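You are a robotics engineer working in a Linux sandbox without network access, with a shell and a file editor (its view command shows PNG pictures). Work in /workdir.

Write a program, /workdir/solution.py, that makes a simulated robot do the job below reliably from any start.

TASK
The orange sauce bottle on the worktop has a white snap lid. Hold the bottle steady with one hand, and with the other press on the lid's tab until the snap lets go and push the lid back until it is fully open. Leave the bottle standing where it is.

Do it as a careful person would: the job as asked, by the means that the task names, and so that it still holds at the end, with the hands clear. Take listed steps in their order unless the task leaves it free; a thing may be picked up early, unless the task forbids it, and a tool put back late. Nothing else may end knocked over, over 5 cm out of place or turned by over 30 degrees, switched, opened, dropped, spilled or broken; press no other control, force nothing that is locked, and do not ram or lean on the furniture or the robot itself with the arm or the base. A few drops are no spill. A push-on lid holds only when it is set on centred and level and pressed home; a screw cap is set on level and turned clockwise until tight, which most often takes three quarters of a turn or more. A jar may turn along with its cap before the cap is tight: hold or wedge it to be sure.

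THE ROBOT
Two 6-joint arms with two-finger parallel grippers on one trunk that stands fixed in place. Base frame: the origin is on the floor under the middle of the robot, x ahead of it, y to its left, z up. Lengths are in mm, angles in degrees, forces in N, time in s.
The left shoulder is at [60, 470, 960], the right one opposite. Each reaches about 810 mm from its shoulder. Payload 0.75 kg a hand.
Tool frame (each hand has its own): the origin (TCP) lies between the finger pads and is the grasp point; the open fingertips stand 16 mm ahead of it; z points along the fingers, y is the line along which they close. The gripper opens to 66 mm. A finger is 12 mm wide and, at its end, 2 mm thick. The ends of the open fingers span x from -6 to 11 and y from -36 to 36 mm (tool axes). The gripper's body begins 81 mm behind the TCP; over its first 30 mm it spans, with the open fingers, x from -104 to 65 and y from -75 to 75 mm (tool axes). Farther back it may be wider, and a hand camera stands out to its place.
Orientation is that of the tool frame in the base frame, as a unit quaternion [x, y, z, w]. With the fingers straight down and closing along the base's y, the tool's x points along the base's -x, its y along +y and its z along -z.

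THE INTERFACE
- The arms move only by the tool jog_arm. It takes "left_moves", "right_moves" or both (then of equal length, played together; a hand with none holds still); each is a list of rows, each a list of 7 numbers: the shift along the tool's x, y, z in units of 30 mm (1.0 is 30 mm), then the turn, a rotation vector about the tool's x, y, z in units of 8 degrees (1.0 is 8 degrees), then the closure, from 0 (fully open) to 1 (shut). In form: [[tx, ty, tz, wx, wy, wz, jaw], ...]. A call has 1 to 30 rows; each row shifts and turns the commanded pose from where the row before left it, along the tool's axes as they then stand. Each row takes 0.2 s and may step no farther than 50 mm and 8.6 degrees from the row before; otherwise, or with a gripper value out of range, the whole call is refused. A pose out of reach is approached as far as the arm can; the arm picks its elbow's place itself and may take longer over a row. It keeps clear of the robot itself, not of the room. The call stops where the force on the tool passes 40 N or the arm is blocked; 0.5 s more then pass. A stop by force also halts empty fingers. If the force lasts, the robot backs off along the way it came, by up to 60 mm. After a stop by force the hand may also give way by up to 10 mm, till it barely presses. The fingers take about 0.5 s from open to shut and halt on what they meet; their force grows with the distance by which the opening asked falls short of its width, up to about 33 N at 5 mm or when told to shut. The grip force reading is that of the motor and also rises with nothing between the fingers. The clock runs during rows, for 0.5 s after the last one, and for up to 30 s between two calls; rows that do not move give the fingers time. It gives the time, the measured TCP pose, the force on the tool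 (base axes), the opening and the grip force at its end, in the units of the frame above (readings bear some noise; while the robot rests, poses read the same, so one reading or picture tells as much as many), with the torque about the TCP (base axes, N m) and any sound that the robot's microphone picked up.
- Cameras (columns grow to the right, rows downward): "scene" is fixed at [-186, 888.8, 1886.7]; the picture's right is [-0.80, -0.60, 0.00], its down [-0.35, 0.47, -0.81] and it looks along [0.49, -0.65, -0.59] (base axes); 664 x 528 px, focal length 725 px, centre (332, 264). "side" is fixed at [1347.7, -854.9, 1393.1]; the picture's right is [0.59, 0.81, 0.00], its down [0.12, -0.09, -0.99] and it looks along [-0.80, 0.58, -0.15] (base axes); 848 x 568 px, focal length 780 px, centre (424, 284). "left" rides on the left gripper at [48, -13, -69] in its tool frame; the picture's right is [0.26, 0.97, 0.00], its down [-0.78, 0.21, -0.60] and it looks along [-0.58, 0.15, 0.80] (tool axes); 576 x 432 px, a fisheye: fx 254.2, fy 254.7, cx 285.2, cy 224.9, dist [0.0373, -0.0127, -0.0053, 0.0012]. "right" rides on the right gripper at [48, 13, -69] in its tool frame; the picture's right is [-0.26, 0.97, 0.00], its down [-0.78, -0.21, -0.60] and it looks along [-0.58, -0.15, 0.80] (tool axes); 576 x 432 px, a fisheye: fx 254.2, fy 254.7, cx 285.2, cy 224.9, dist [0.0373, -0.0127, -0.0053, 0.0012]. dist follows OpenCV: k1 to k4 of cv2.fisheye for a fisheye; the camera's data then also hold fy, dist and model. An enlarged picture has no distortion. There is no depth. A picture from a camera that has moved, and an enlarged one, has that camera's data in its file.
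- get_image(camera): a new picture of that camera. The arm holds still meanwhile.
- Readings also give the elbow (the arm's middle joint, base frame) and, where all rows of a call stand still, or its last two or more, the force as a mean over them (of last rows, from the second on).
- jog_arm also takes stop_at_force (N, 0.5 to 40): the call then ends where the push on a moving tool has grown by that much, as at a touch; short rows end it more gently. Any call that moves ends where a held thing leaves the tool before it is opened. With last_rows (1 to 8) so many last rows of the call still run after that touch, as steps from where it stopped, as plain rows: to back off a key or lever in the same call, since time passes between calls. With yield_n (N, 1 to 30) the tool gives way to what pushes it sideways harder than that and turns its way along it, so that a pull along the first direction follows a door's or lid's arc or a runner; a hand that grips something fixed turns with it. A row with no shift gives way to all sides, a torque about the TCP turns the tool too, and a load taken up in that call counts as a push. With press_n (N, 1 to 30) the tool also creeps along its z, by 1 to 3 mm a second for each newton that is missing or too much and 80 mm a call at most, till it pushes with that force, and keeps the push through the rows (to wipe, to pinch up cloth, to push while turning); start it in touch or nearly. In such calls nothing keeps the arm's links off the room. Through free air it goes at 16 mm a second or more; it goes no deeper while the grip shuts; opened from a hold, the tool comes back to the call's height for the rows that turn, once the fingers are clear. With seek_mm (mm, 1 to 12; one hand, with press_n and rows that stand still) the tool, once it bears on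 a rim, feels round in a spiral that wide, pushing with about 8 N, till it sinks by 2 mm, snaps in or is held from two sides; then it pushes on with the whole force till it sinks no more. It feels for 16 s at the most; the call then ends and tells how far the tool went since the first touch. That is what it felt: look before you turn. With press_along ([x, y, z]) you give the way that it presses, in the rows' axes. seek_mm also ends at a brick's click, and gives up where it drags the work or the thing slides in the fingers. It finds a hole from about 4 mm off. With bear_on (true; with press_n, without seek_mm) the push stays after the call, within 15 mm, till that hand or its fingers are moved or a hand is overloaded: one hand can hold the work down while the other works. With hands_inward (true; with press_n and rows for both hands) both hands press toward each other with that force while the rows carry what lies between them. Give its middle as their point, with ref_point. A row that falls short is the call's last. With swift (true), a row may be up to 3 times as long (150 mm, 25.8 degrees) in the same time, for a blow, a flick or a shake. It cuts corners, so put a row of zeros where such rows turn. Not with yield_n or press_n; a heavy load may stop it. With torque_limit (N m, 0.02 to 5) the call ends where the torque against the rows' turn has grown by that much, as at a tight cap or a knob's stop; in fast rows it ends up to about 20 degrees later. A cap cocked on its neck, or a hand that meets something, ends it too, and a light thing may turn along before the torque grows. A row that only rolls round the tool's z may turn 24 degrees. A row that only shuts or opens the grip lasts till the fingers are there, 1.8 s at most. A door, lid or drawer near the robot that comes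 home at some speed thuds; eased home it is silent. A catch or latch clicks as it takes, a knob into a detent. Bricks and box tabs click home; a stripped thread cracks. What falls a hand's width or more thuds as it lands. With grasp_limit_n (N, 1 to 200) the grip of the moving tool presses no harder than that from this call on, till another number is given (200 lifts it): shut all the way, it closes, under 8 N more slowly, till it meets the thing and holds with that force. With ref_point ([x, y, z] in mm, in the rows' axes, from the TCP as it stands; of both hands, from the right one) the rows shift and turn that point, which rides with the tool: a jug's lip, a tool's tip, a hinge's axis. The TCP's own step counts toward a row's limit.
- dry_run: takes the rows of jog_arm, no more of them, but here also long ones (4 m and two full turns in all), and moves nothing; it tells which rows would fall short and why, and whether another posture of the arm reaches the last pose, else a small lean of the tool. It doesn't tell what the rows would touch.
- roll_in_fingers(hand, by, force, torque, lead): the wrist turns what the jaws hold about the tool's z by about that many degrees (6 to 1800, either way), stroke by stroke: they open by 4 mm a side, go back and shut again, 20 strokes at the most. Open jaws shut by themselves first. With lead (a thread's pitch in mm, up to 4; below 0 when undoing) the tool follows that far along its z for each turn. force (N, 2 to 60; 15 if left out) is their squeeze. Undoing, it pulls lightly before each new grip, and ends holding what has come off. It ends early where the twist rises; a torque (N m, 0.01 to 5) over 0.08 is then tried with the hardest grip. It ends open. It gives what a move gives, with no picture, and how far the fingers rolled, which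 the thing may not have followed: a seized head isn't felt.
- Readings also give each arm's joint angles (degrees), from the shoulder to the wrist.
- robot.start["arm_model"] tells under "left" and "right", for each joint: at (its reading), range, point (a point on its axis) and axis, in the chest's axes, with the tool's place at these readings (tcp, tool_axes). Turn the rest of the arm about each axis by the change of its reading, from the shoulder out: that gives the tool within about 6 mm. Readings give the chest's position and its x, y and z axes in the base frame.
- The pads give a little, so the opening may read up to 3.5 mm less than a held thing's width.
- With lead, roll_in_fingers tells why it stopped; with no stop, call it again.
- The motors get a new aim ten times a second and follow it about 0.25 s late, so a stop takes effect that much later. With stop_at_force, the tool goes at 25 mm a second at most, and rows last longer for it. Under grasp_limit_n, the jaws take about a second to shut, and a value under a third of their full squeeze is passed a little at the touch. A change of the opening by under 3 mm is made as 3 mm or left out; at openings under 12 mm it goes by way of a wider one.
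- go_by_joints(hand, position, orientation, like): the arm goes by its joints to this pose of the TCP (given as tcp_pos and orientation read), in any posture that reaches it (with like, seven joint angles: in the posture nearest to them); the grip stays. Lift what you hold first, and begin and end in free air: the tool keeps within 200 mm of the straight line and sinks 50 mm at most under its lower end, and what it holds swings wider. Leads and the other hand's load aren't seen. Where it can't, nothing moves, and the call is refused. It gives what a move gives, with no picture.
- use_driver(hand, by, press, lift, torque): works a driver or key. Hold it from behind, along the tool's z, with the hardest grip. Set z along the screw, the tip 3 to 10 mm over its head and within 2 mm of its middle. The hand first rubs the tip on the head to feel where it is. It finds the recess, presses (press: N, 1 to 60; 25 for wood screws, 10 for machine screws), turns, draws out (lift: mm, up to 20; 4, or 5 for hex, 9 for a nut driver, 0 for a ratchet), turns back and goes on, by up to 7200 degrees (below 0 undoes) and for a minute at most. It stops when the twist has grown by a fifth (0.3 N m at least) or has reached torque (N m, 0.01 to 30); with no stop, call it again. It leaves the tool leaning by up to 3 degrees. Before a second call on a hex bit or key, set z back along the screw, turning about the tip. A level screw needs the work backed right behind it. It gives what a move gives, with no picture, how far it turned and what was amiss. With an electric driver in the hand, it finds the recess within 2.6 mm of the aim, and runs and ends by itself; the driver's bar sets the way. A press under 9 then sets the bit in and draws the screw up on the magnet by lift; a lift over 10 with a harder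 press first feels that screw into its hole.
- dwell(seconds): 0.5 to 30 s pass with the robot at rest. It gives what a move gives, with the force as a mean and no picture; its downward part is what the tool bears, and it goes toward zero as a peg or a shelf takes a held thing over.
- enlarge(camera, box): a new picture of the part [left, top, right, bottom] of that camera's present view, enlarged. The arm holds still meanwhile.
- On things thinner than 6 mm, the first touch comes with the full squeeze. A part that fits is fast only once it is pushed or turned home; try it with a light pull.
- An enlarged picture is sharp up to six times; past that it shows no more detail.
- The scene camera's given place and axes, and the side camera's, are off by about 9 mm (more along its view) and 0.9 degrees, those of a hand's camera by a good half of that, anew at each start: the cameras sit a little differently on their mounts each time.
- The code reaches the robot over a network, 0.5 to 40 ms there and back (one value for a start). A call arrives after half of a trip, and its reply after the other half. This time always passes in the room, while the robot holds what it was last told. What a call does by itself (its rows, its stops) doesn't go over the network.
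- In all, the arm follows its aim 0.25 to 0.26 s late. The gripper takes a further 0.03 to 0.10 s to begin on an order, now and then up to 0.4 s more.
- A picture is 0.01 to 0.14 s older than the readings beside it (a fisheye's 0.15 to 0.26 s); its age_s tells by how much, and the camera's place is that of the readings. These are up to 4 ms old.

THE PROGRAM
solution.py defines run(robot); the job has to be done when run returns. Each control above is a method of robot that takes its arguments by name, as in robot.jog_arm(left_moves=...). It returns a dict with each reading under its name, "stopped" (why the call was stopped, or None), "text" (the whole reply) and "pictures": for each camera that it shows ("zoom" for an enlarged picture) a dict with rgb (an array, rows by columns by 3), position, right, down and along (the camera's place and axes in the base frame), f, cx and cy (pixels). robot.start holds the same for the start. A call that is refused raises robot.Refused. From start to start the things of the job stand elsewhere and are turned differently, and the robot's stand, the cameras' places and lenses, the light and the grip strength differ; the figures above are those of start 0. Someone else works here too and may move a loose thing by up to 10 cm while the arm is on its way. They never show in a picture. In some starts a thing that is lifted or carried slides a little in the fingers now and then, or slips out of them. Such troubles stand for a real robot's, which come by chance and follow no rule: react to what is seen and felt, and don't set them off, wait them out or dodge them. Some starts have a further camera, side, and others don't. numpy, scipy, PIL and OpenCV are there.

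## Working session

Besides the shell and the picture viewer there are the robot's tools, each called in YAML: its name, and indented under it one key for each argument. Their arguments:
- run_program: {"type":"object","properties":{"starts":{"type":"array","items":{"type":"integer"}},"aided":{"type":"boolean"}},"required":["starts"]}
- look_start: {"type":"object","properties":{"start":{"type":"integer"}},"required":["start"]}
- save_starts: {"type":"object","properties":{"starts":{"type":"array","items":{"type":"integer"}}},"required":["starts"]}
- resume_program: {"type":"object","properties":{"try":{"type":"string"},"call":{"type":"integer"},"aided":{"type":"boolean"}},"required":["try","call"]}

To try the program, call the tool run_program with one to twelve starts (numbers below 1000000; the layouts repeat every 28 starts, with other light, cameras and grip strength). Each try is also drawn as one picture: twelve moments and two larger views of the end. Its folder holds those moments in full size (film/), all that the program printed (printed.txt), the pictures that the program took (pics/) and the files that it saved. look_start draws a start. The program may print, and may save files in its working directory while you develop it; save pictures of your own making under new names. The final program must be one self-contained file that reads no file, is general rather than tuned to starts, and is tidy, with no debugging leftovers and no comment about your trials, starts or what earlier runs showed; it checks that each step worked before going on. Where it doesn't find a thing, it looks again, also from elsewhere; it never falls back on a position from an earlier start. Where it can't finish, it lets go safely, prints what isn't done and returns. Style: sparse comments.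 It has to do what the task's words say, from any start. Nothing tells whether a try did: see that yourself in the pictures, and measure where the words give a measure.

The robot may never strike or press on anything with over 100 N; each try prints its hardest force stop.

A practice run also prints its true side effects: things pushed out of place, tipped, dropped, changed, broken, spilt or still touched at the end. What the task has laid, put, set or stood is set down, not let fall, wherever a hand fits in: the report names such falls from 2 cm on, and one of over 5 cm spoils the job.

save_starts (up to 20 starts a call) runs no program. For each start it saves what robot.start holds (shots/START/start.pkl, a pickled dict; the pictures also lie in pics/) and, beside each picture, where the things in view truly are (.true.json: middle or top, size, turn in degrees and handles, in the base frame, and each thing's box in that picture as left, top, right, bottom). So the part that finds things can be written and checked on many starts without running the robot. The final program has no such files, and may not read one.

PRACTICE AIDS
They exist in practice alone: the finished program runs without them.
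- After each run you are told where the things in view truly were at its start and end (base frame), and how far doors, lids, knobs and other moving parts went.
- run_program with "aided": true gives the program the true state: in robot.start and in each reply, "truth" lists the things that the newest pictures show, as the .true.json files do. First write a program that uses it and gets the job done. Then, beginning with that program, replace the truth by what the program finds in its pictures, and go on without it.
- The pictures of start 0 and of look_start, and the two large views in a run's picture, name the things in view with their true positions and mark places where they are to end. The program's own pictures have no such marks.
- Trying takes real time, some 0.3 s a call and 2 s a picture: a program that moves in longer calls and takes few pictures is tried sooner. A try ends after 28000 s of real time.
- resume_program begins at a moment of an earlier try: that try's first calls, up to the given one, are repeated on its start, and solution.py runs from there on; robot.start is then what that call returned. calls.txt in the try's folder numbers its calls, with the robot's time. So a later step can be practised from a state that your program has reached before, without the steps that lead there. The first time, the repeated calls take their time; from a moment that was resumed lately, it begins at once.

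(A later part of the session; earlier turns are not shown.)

View /workdir/dev/scenes0.png

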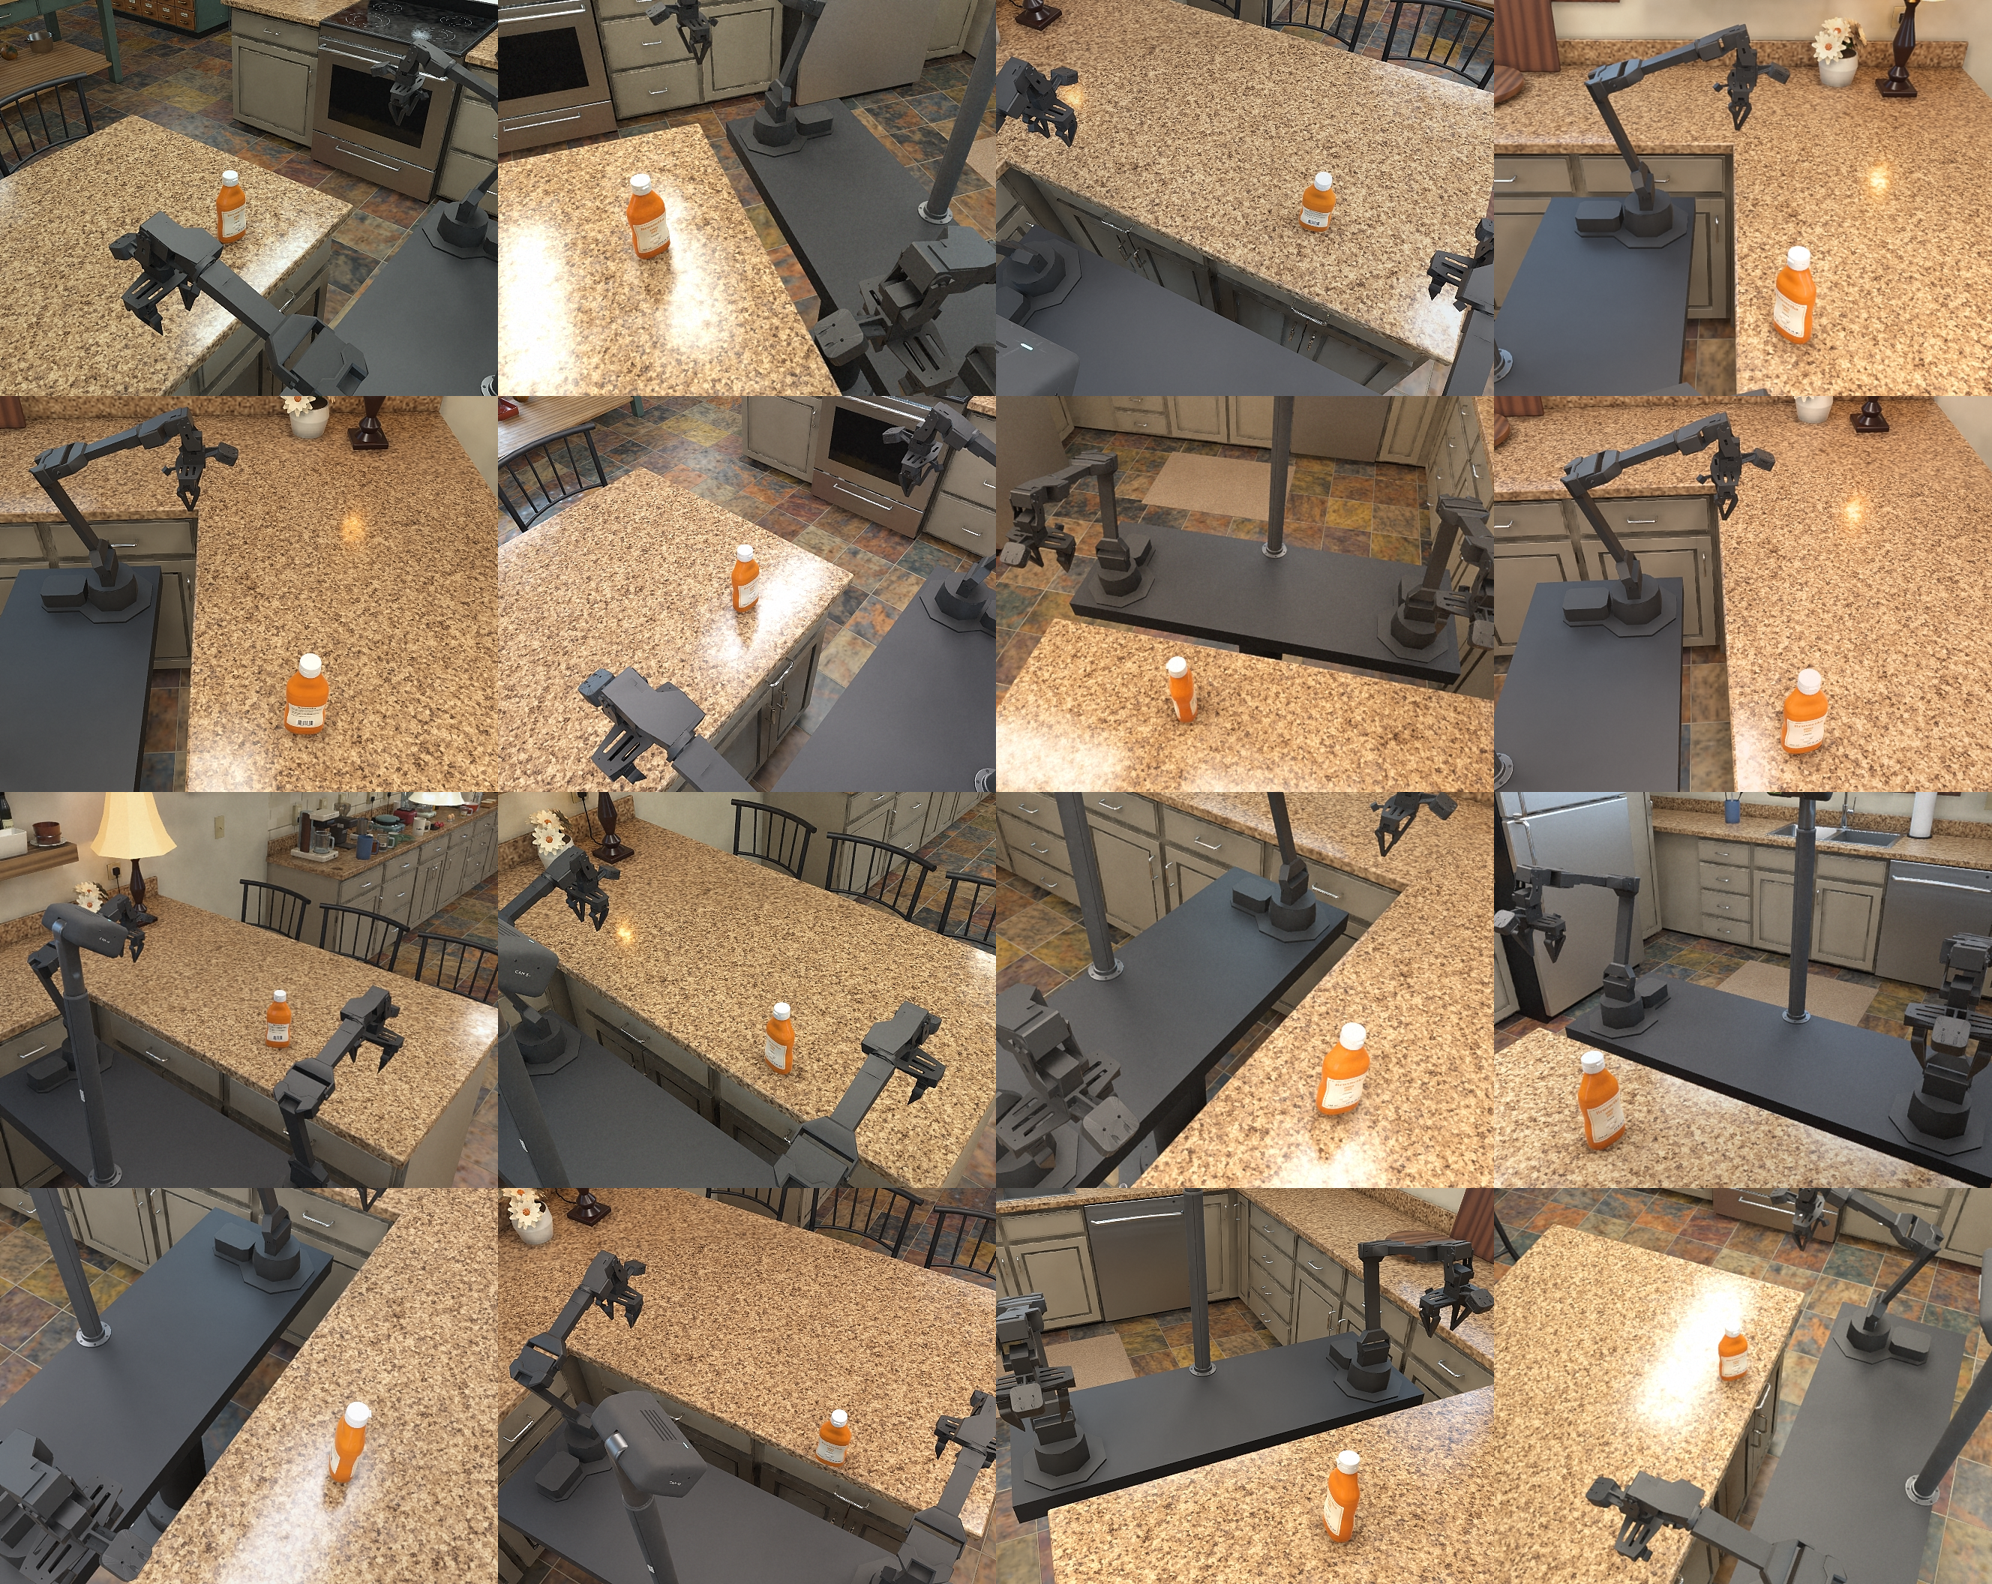

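View /workdir/dev/scenes1.png

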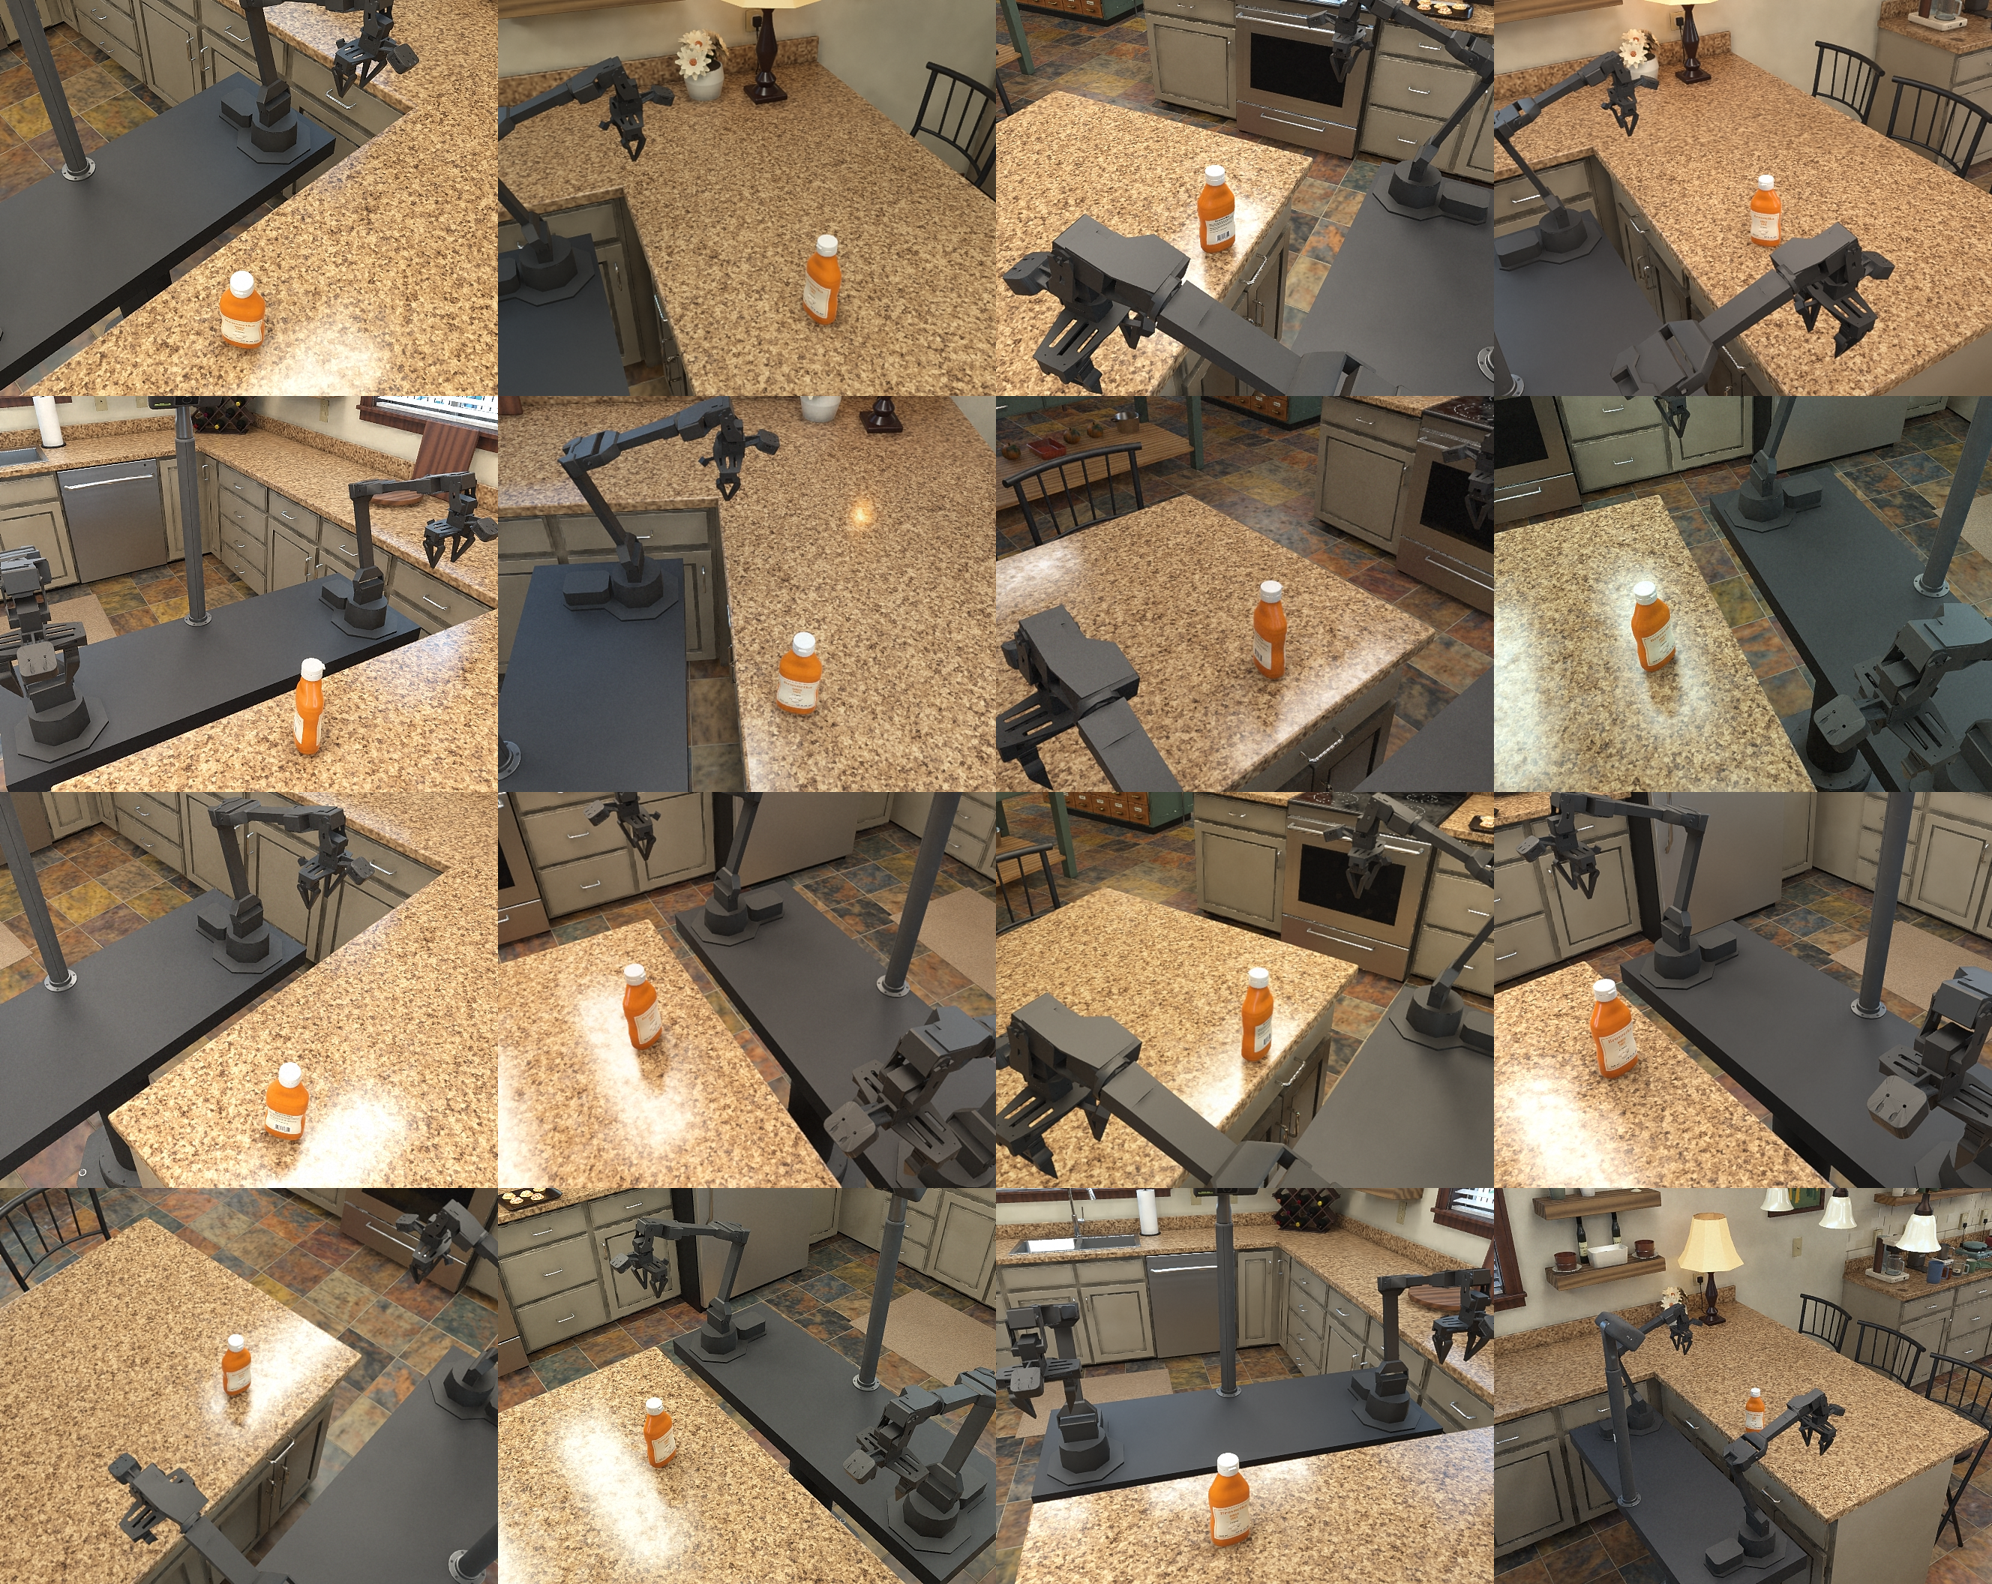

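```bash
cd /workdir && cat > solution.py <<'EOF'
import numpy as np, pickle
from PIL import Image
def proj(c,P):
    d=np.asarray(P,float)-c['position']
    return c['cx']+c['f']*d@c['right']/(d@c['along']), c['cy']+c['f']*d@c['down']/(d@c['along'])
def run(robot):
    s=robot.start
    print(s['truth'])
    tr=s['truth']
    if isinstance(tr,dict): tr=tr['things']
    b=[t for t in tr if t['name']=='burger sauce bottle'][0]
    c=b['centre']
    out=[]
    for cam in ('scene','side'):
        p=s['pictures'][cam]
        for z,half in ((1020,130),(1105,40)):
            P=np.array([c[0],c[1],z])
            u,v=proj(p,P); h=half*p['f']/np.linalg.norm(P-p['position'])
            r=robot.enlarge(camera=cam,box=[int(u-h),int(v-h),int(u+h),int(v+h)])
            z=r['pictures']['zoom']
            print(r['text']); print({k:(x.shape if k=='rgb' else x) for k,x in z.items()})
            out.append(z)
    pickle.dump(out,open('z.pkl','wb'))
EOF
```

```text
(no output)
```

run_program:
  starts: [0,6,20]
  aided: true

```text
start 0: the program ran to its end; ended at 0 s after 4 calls; force stops 0; side effects: none; picture: runs/003_start0/film.png
truly, at the start (base frame, mm): burger sauce bottle middle [538.0, 18.0, 1012.0], turned -105.0 degrees; burger sauce bottle flip lid middle [538.0, 18.0, 1114.0], turned to -0.0 degrees (shut 0.0, open 150.0)
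truly, at the end (base frame, mm): burger sauce bottle middle [538.0, 18.0, 1012.0], turned -105.0 degrees; burger sauce bottle flip lid middle [538.0, 18.0, 1114.0], turned to -0.0 degrees (shut 0.0, open 150.0)
truly, parts that move: burger sauce bottle flip lid turns from 0 (shut) to 150 (open) degrees: -0 at the start, -0 to -0 on the way, -0 at the end
[{'name': 'burger sauce bottle', 'centre': [538.0, 18.0, 1012.0], 'size': [82.0, 52.0, 195.0], 'yaw': -105.0, 'tilt': 0, 'foot_top_z': [914.0, 1109.0]}, {'name': 'burger sauce bottle flip lid', 'centre': [538.0, 18.0, 1114.0], 'handles': [[517.0, 24.0, 1111.0]], 'moves': 'turns', 'axis': [0.26, 0.97, 0.0], 'pivot': [557.0, 13.0, 1111.0], 'now': -0.0, 'shut_open': [0.0, 150.0]}]
3.97 times; it has an f, cx and cy of its own
{'position': array([-186. ,  888.8, 1886.7]), 'right': array([-0.7995, -0.6007,  0.    ]), 'down': array([-0.3528,  0.4696, -0.8094]), 'along': array([ 0.4862, -0.6471, -0.5873]), 'f': 2879.5, 'cx': 447.1, 'cy': 190.6, 'age_s': 0.06, 'rgb': (528, 664, 3)}
12.57 times; it has an f, cx and cy of its own
{'position': array([-186. ,  888.8, 1886.7]), 'right': array([-0.7995, -0.6007,  0.    ]), 'down': array([-0.3528,  0.4696, -0.8094]), 'along': array([ 0.4862, -0.6471, -0.5873]), 'f': 9118.5, 'cx': 709.1, 'cy': 477.7, 'age_s': 0.043, 'rgb': (528, 664, 3)}
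3.48 times; it has an f, cx and cy of its own
{'position': array([1347.7, -854.9, 1393.1]), 'right': array([0.5878, 0.809 , 0.    ]), 'down': array([ 0.1239, -0.0901, -0.9882]), 'along': array([-0.7995,  0.5809, -0.1532]), 'f': 2719.0, 'cx': -90.0, 'cy': -139.4, 'age_s': 0.058, 'rgb': (568, 848, 3)}
11.14 times; it has an f, cx and cy of its own
{'position': array([1347.7, -854.9, 1393.1]), 'right': array([0.5878, 0.809 , 0.    ]), 'down': array([ 0.1239, -0.0901, -0.9882]), 'along': array([-0.7995,  0.5809, -0.1532]), 'f': 8690.2, 'cx': -1241.0, 'cy': -478.9, 'age_s': 0.042, 'rgb': (568, 848, 3)}

start 6: the program crashed; ended at 0 s after 3 calls; force stops 0; side effects: none; picture: runs/003_start6/film.png
truly, at the start (base frame, mm): burger sauce bottle middle [478.0, -100.0, 1012.0], turned 18.0 degrees; burger sauce bottle flip lid middle [478.0, -100.0, 1114.0], turned to -0.0 degrees (shut 0.0, open 150.0)
truly, at the end (base frame, mm): burger sauce bottle middle [478.0, -100.0, 1012.0], turned 18.0 degrees; burger sauce bottle flip lid middle [478.0, -100.0, 1114.0], turned to -0.0 degrees (shut 0.0, open 150.0)
truly, parts that move: burger sauce bottle flip lid turns from 0 (shut) to 150 (open) degrees: -0 at the start, -0 to -0 on the way, -0 at the end
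[{'name': 'burger sauce bottle', 'centre': [478.0, -100.0, 1012.0], 'size': [82.0, 52.0, 195.0], 'yaw': 18.0, 'tilt': 0, 'foot_top_z': [914.0, 1109.0]}, {'name': 'burger sauce bottle flip lid', 'centre': [478.0, -100.0, 1114.0], 'handles': [[485.0, -121.0, 1111.0]], 'moves': 'turns', 'axis': [-0.95, -0.31, 0.0], 'pivot': [472.0, -81.0, 1111.0], 'now': -0.0, 'shut_open': [0.0, 150.0]}]
3.62 times; it has an f, cx and cy of its own
{'position': array([ 925.9,  160.8, 1919.4]), 'right': array([-0.2074,  0.9782,  0.    ]), 'down': array([ 0.7425,  0.1575, -0.6511]), 'along': array([-0.6369, -0.1351, -0.759 ]), 'f': 2109.7, 'cx': 675.6, 'cy': -180.8, 'age_s': 0.118, 'rgb': (528, 664, 3)}
11.00 times; it has an f, cx and cy of its own
{'position': array([ 925.9,  160.8, 1919.4]), 'right': array([-0.2074,  0.9782,  0.    ]), 'down': array([ 0.7425,  0.1575, -0.6511]), 'along': array([-0.6369, -0.1351, -0.759 ]), 'f': 6417.0, 'cx': 1448.5, 'cy': -803.0, 'age_s': 0.111, 'rgb': (528, 664, 3)}
Traceback (most recent call last):
  File "solution.py", line 19, in run
    r=robot.enlarge(camera=cam,box=[int(u-h),int(v-h),int(u+h),int(v+h)])
Refused: 586 is not a number from 0 to 568

start 20: the program ran to its end; ended at 0 s after 4 calls; force stops 0; side effects: none; picture: runs/003_start20/film.png
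truly, at the start (base frame, mm): burger sauce bottle middle [435.0, -23.0, 1012.0], turned 154.0 degrees; burger sauce bottle flip lid middle [435.0, -23.0, 1114.0], turned to -0.0 degrees (shut 0.0, open 150.0)
truly, at the end (base frame, mm): burger sauce bottle middle [435.0, -23.0, 1012.0], turned 154.0 degrees; burger sauce bottle flip lid middle [435.0, -23.0, 1114.0], turned to -0.0 degrees (shut 0.0, open 150.0)
truly, parts that move: burger sauce bottle flip lid turns from 0 (shut) to 150 (open) degrees: -0 at the start, -0 to -0 on the way, -0 at the end
[{'name': 'burger sauce bottle', 'centre': [435.0, -23.0, 1012.0], 'size': [82.0, 52.0, 195.0], 'yaw': 154.0, 'tilt': 0, 'foot_top_z': [914.0, 1109.0]}, {'name': 'burger sauce bottle flip lid', 'centre': [435.0, -23.0, 1114.0], 'handles': [[445.0, -3.0, 1111.0]], 'moves': 'turns', 'axis': [0.9, -0.44, 0.0], 'pivot': [426.0, -41.0, 1111.0], 'now': -0.0, 'shut_open': [0.0, 150.0]}]
3.12 times; it has an f, cx and cy of its own
{'position': array([ 972.6, -448.2, 1672.1]), 'right': array([0.4664, 0.8846, 0.    ]), 'down': array([ 0.4565, -0.2407, -0.8566]), 'along': array([-0.7577,  0.3995, -0.516 ]), 'f': 1917.9, 'cx': 71.1, 'cy': -178.1, 'age_s': 0.067, 'rgb': (528, 664, 3)}
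9.43 times; it has an f, cx and cy of its own
{'position': array([ 972.6, -448.2, 1672.1]), 'right': array([0.4664, 0.8846, 0.    ]), 'down': array([ 0.4565, -0.2407, -0.8566]), 'along': array([-0.7577,  0.3995, -0.516 ]), 'f': 5788.0, 'cx': -497.7, 'cy': -650.6, 'age_s': 0.05, 'rgb': (528, 664, 3)}
2.62 times; it has an f, cx and cy of its own
{'position': array([ 774.4,  779.9, 1356.8]), 'right': array([-0.7906,  0.6124,  0.    ]), 'down': array([ 0.1026,  0.1325, -0.9859]), 'along': array([-0.6037, -0.7794, -0.1676]), 'f': 2042.4, 'cx': 939.6, 'cy': -154.4, 'age_s': 0.048, 'rgb': (568, 848, 3)}
8.23 times; it has an f, cx and cy of its own
{'position': array([ 774.4,  779.9, 1356.8]), 'right': array([-0.7906,  0.6124,  0.    ]), 'down': array([ 0.1026,  0.1325, -0.9859]), 'along': array([-0.6037, -0.7794, -0.1676]), 'f': 6423.2, 'cx': 2074.5, 'cy': -502.1, 'age_s': 0.088, 'rgb': (568, 848, 3)}
```

```bash
cd /workdir && ls -R runs | head -80; cat runs/003_start0/calls.txt; python3 -c "
from PIL import Image
import glob
W=Image.new('RGB',(848*2,568*3))
for r,s in enumerate((0,6,20)):
    fs=sorted(glob.glob(f'runs/003_start{s}/pics/*zoom*.png'))
    print(fs)
    for k,f in enumerate(fs[1::2]):
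        W.paste(Image.open(f),(848*k,568*r))
W.save('dev/a.png')
W=Image.new('RGB',(848*2,568*3))
for r,s in enumerate((0,6,20)):
    fs=sorted(glob.glob(f'runs/003_start{s}/pics/*zoom*.png'))
    for k,f in enumerate(fs[0::2]):
        W.paste(Image.open(f),(848*k,568*r))
W.save('dev/b.png')
"
```

```text
runs:
003_start0
003_start20
003_start6

runs/003_start0:
calls.txt
film
film.png
pics
printed.txt
solution.py
z.pkl

runs/003_start0/film:
00_0s.png
01_0s.png
02_0s.png
03_0s.png
04_0s.png
05_0s.png
06_0s.png
07_0s.png
08_0s.png
09_0s.png
10_0s.png
11_0s.png

runs/003_start0/pics:
000_left.json
000_left.png
000_right.json
000_right.png
000_scene.json
000_scene.png
000_side.json
000_side.png
001_zoom.json
001_zoom.png
002_zoom.json
002_zoom.png
003_zoom.json
003_zoom.png
004_zoom.json
004_zoom.png

runs/003_start20:
calls.txt
film
film.png
pics
printed.txt
solution.py
z.pkl

runs/003_start20/film:
00_0s.png
01_0s.png
02_0s.png
03_0s.png
04_0s.png
05_0s.png
06_0s.png
07_0s.png
08_0s.png
09_0s.png
10_0s.png
11_0s.png

runs/003_start20/pics:
000_left.json
000_left.png
000_right.json
000_right.png
000_scene.json
000_scene.png
000_side.json
000_side.png
001_zoom.json
001_zoom.png
1 0.1 s enlarge
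2 0.1 s enlarge
3 0.2 s enlarge
4 0.2 s enlarge
['runs/003_start0/pics/001_zoom.png', 'runs/003_start0/pics/002_zoom.png', 'runs/003_start0/pics/003_zoom.png', 'runs/003_start0/pics/004_zoom.png']
['runs/003_start6/pics/001_zoom.png', 'runs/003_start6/pics/002_zoom.png']
['runs/003_start20/pics/001_zoom.png', 'runs/003_start20/pics/002_zoom.png', 'runs/003_start20/pics/003_zoom.png', 'runs/003_start20/pics/004_zoom.png']
```

View /workdir/dev/a.png

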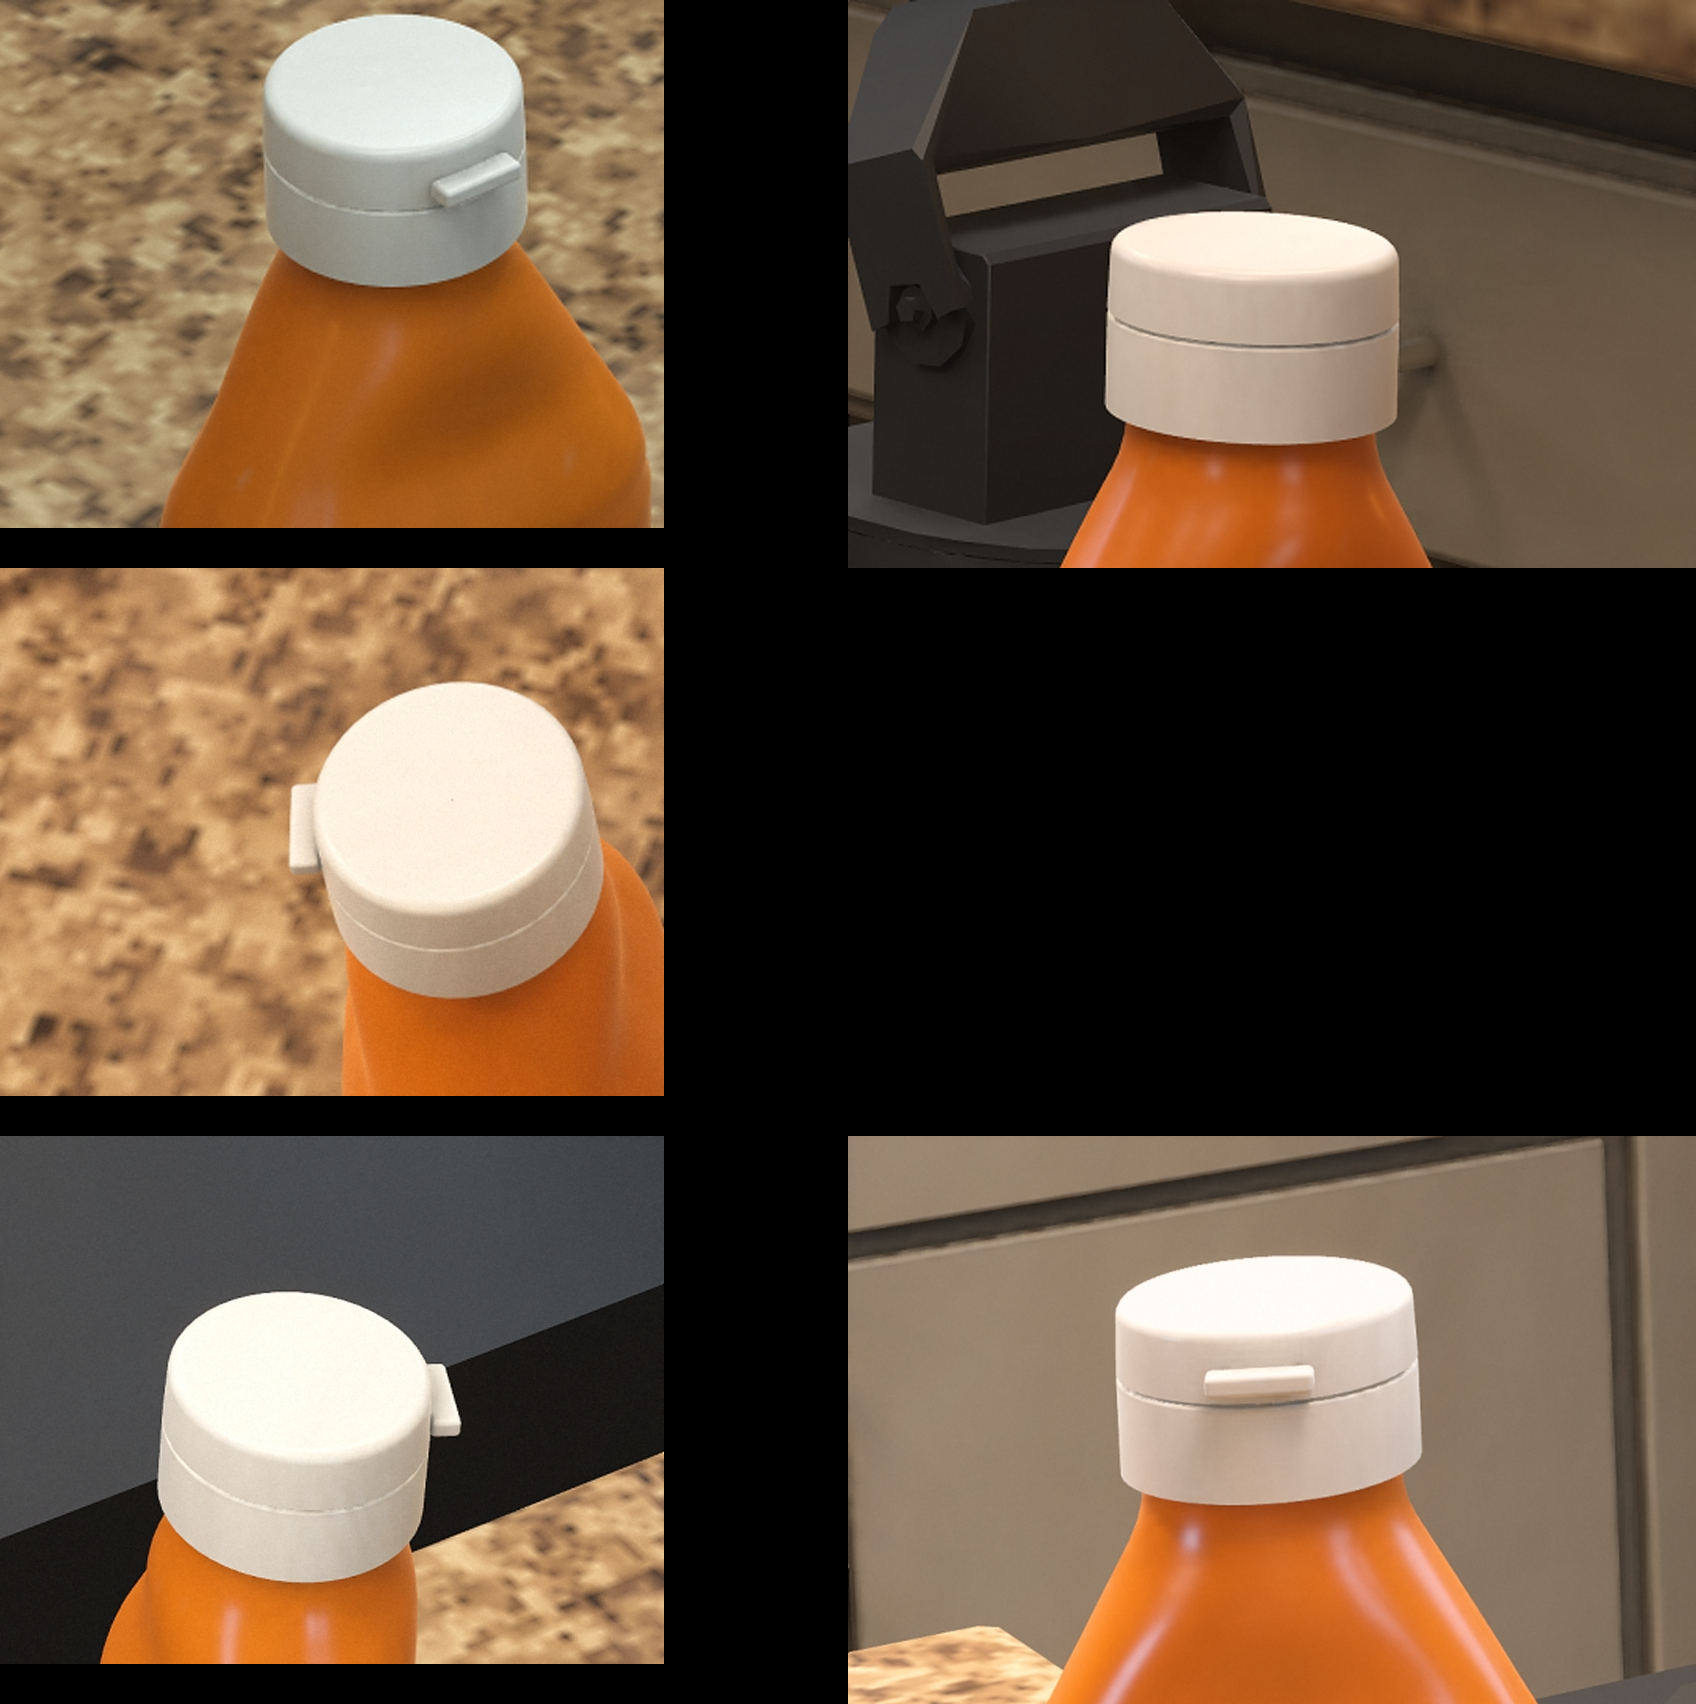

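View /workdir/dev/b.png

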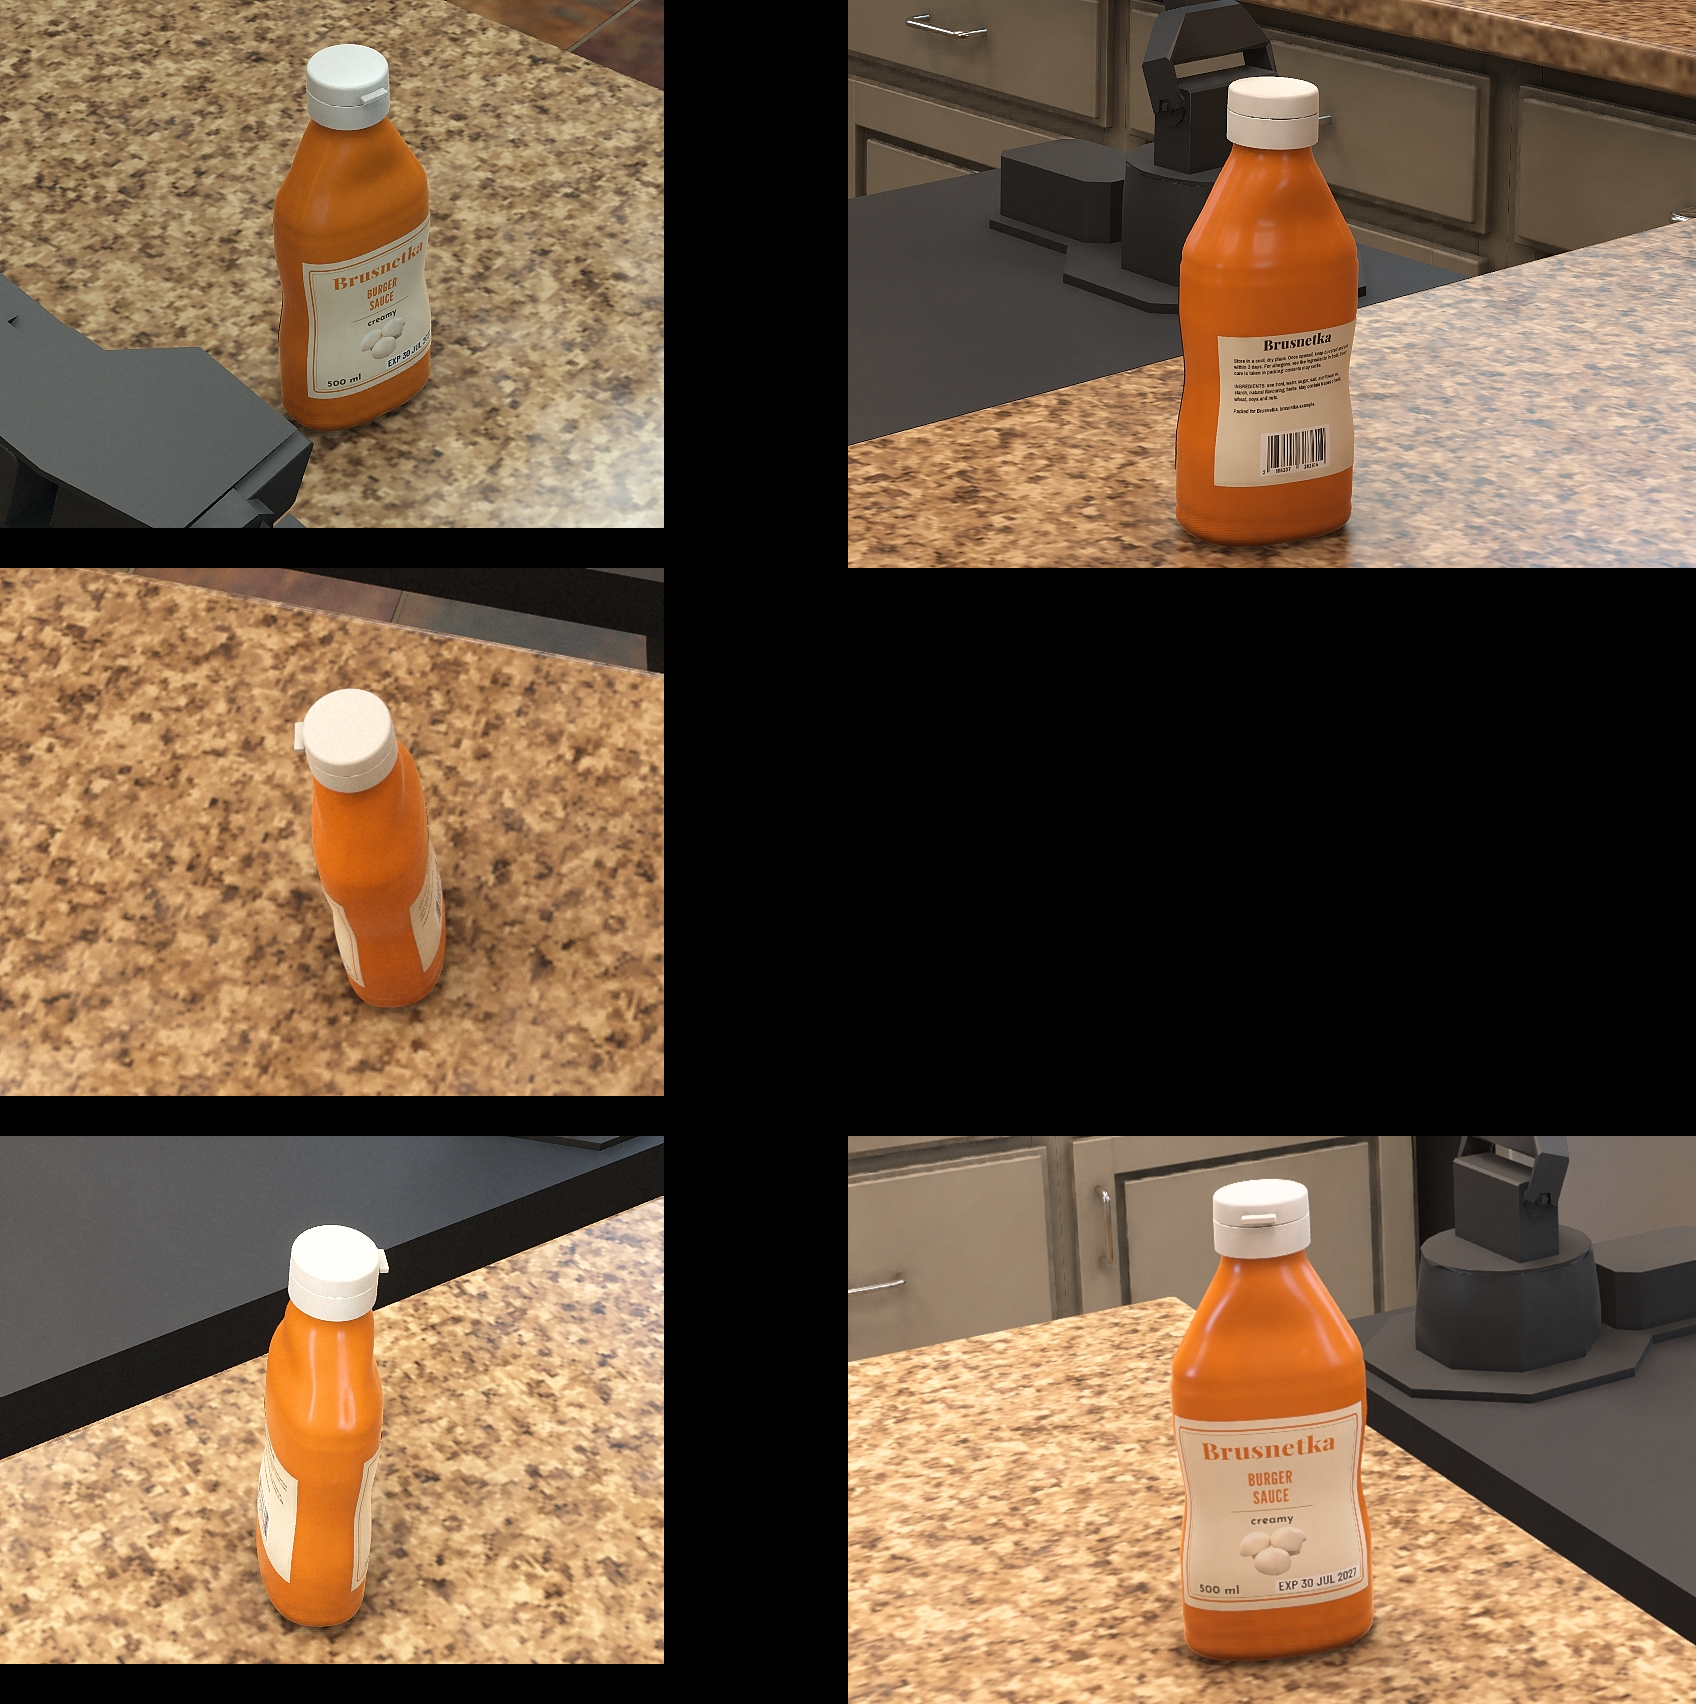

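```bash
cd /workdir && cat > dev/base.py <<'EOF'
import numpy as np, pickle, cv2
from scipy.spatial.transform import Rotation as Rot
UP=np.array([0,0,1.])
def unit(v): v=np.asarray(v,float); return v/np.linalg.norm(v)
def rot(axis,deg): return Rot.from_rotvec(unit(axis)*np.radians(deg)).as_matrix()
def heading(a): return np.array([np.cos(np.radians(a)),np.sin(np.radians(a)),0.])
def wrap(a): return (a+180)%360-180
def tool_axes(az,pitch,roll=0):
    z=heading(az)*np.cos(np.radians(pitch))-UP*np.sin(np.radians(pitch))
    x=unit(UP-z*z[2]); R=np.column_stack([x,np.cross(z,x),z])
    return R@rot([0,0,1],roll)
def pose(r,h): return np.array(r[h+'_tcp_pos'],float),Rot.from_quat(r[h+'_orientation']).as_matrix()
def truth(r):
    tr=r['truth']
    b=[t for t in tr if t['name']=='burger sauce bottle']; l=[t for t in tr if 'lid' in t['name']]
    return (b[0] if b else None),(l[0] if l else None)
def show(tag,r,h,p=None,R=None):
    pp,RR=pose(r,h)
    s=f"{tag} {h} t={r['time_s']} pos={pp.round(1)} q={r[h+'_joint angles']} F={r[h+'_wrist_force']} gap={r[h+'_finger_gap']} gf={r[h+'_finger_force']} stop={r['stopped']}"
    if p is not None: s+=f" dp={(pp-p).round(1)} dr={np.degrees(Rot.from_matrix(RR@R.T).as_rotvec()).round(1)}"
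    print(s)
EOF
cat > dev/e1.py <<'EOF'
def run(robot):
    s=robot.start
    b,l=truth(s); c=np.array(b['centre'])
    log=[]
    for h,sy in (('left',470),('right',-470)):
        az=np.degrees(np.arctan2(c[1]-sy,c[0]-60))
        R=tool_axes(az,5)
        p=np.array([c[0],c[1],1105])-R[:,2]*160
        r=robot.go_by_joints(hand=h,position=list(p),orientation=list(Rot.from_matrix(R).as_quat()))
        print(r['text']); show('go',r,h,p,R)
        for k in range(2):
            r=robot.jog_arm(**{h+'_moves':[[0,0,0,0,0,0,0]]}); show('zero',r,h,p,R); print(list(r['pictures']))
        log.append(r)
        for k in range(3):
            r=robot.jog_arm(**{h+'_moves':[[0,0,1,0,0,0,0]]}); p=p+R[:,2]*30; show('fw',r,h,p,R); log.append(r)
        for k in range(4):
            r=robot.jog_arm(**{h+'_moves':[[0.1,0,0,0,0,0,0]]}); p=p+R[:,0]*3; show('up',r,h,p,R)
        for k in range(4):
            r=robot.jog_arm(**{h+'_moves':[[-0.1,0,0,0,0,0,0]]}); p=p-R[:,0]*3; show('dn',r,h,p,R)
        for k in range(3):
            r=robot.jog_arm(**{h+'_moves':[[0,0.1,0,0,0,0,0]]}); p=p+R[:,1]*3; show('y+',r,h,p,R)
        for k in range(3):
            r=robot.jog_arm(**{h+'_moves':[[0,-0.1,0,0,0,0,0]]}); p=p-R[:,1]*3; show('y-',r,h,p,R)
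        r=robot.get_image(camera=h); log.append(r)
        r=robot.enlarge(camera=h,box=[140,110,430,330]); log.append(r); print(r['text'])
        r=robot.jog_arm(**{h+'_moves':[[0,0,0,0,0,0,1]]}); show('shut',r,h,p,R); log.append(r)
        r=robot.enlarge(camera=h,box=[140,110,430,330]); log.append(r)
    print(r.keys())
    for cam in ('scene','side'):
        pc=s['pictures'][cam]
        d=np.array([c[0],c[1],1090])-pc['position']
        u,v=pc['cx']+pc['f']*d@pc['right']/(d@pc['along']), pc['cy']+pc['f']*d@pc['down']/(d@pc['along'])
        hh=200*pc['f']/np.linalg.norm(d); H,W=pc['rgb'].shape[:2]
        r=robot.enlarge(camera=cam,box=[int(max(0,u-hh*1.3)),int(max(0,v-hh)),int(min(W,u+hh*1.3)),int(min(H,v+hh))]); log.append(r)
    pickle.dump(log,open('log.pkl','wb'))
EOF
cat dev/base.py dev/e1.py > solution.py
```

```text
(no output)
```

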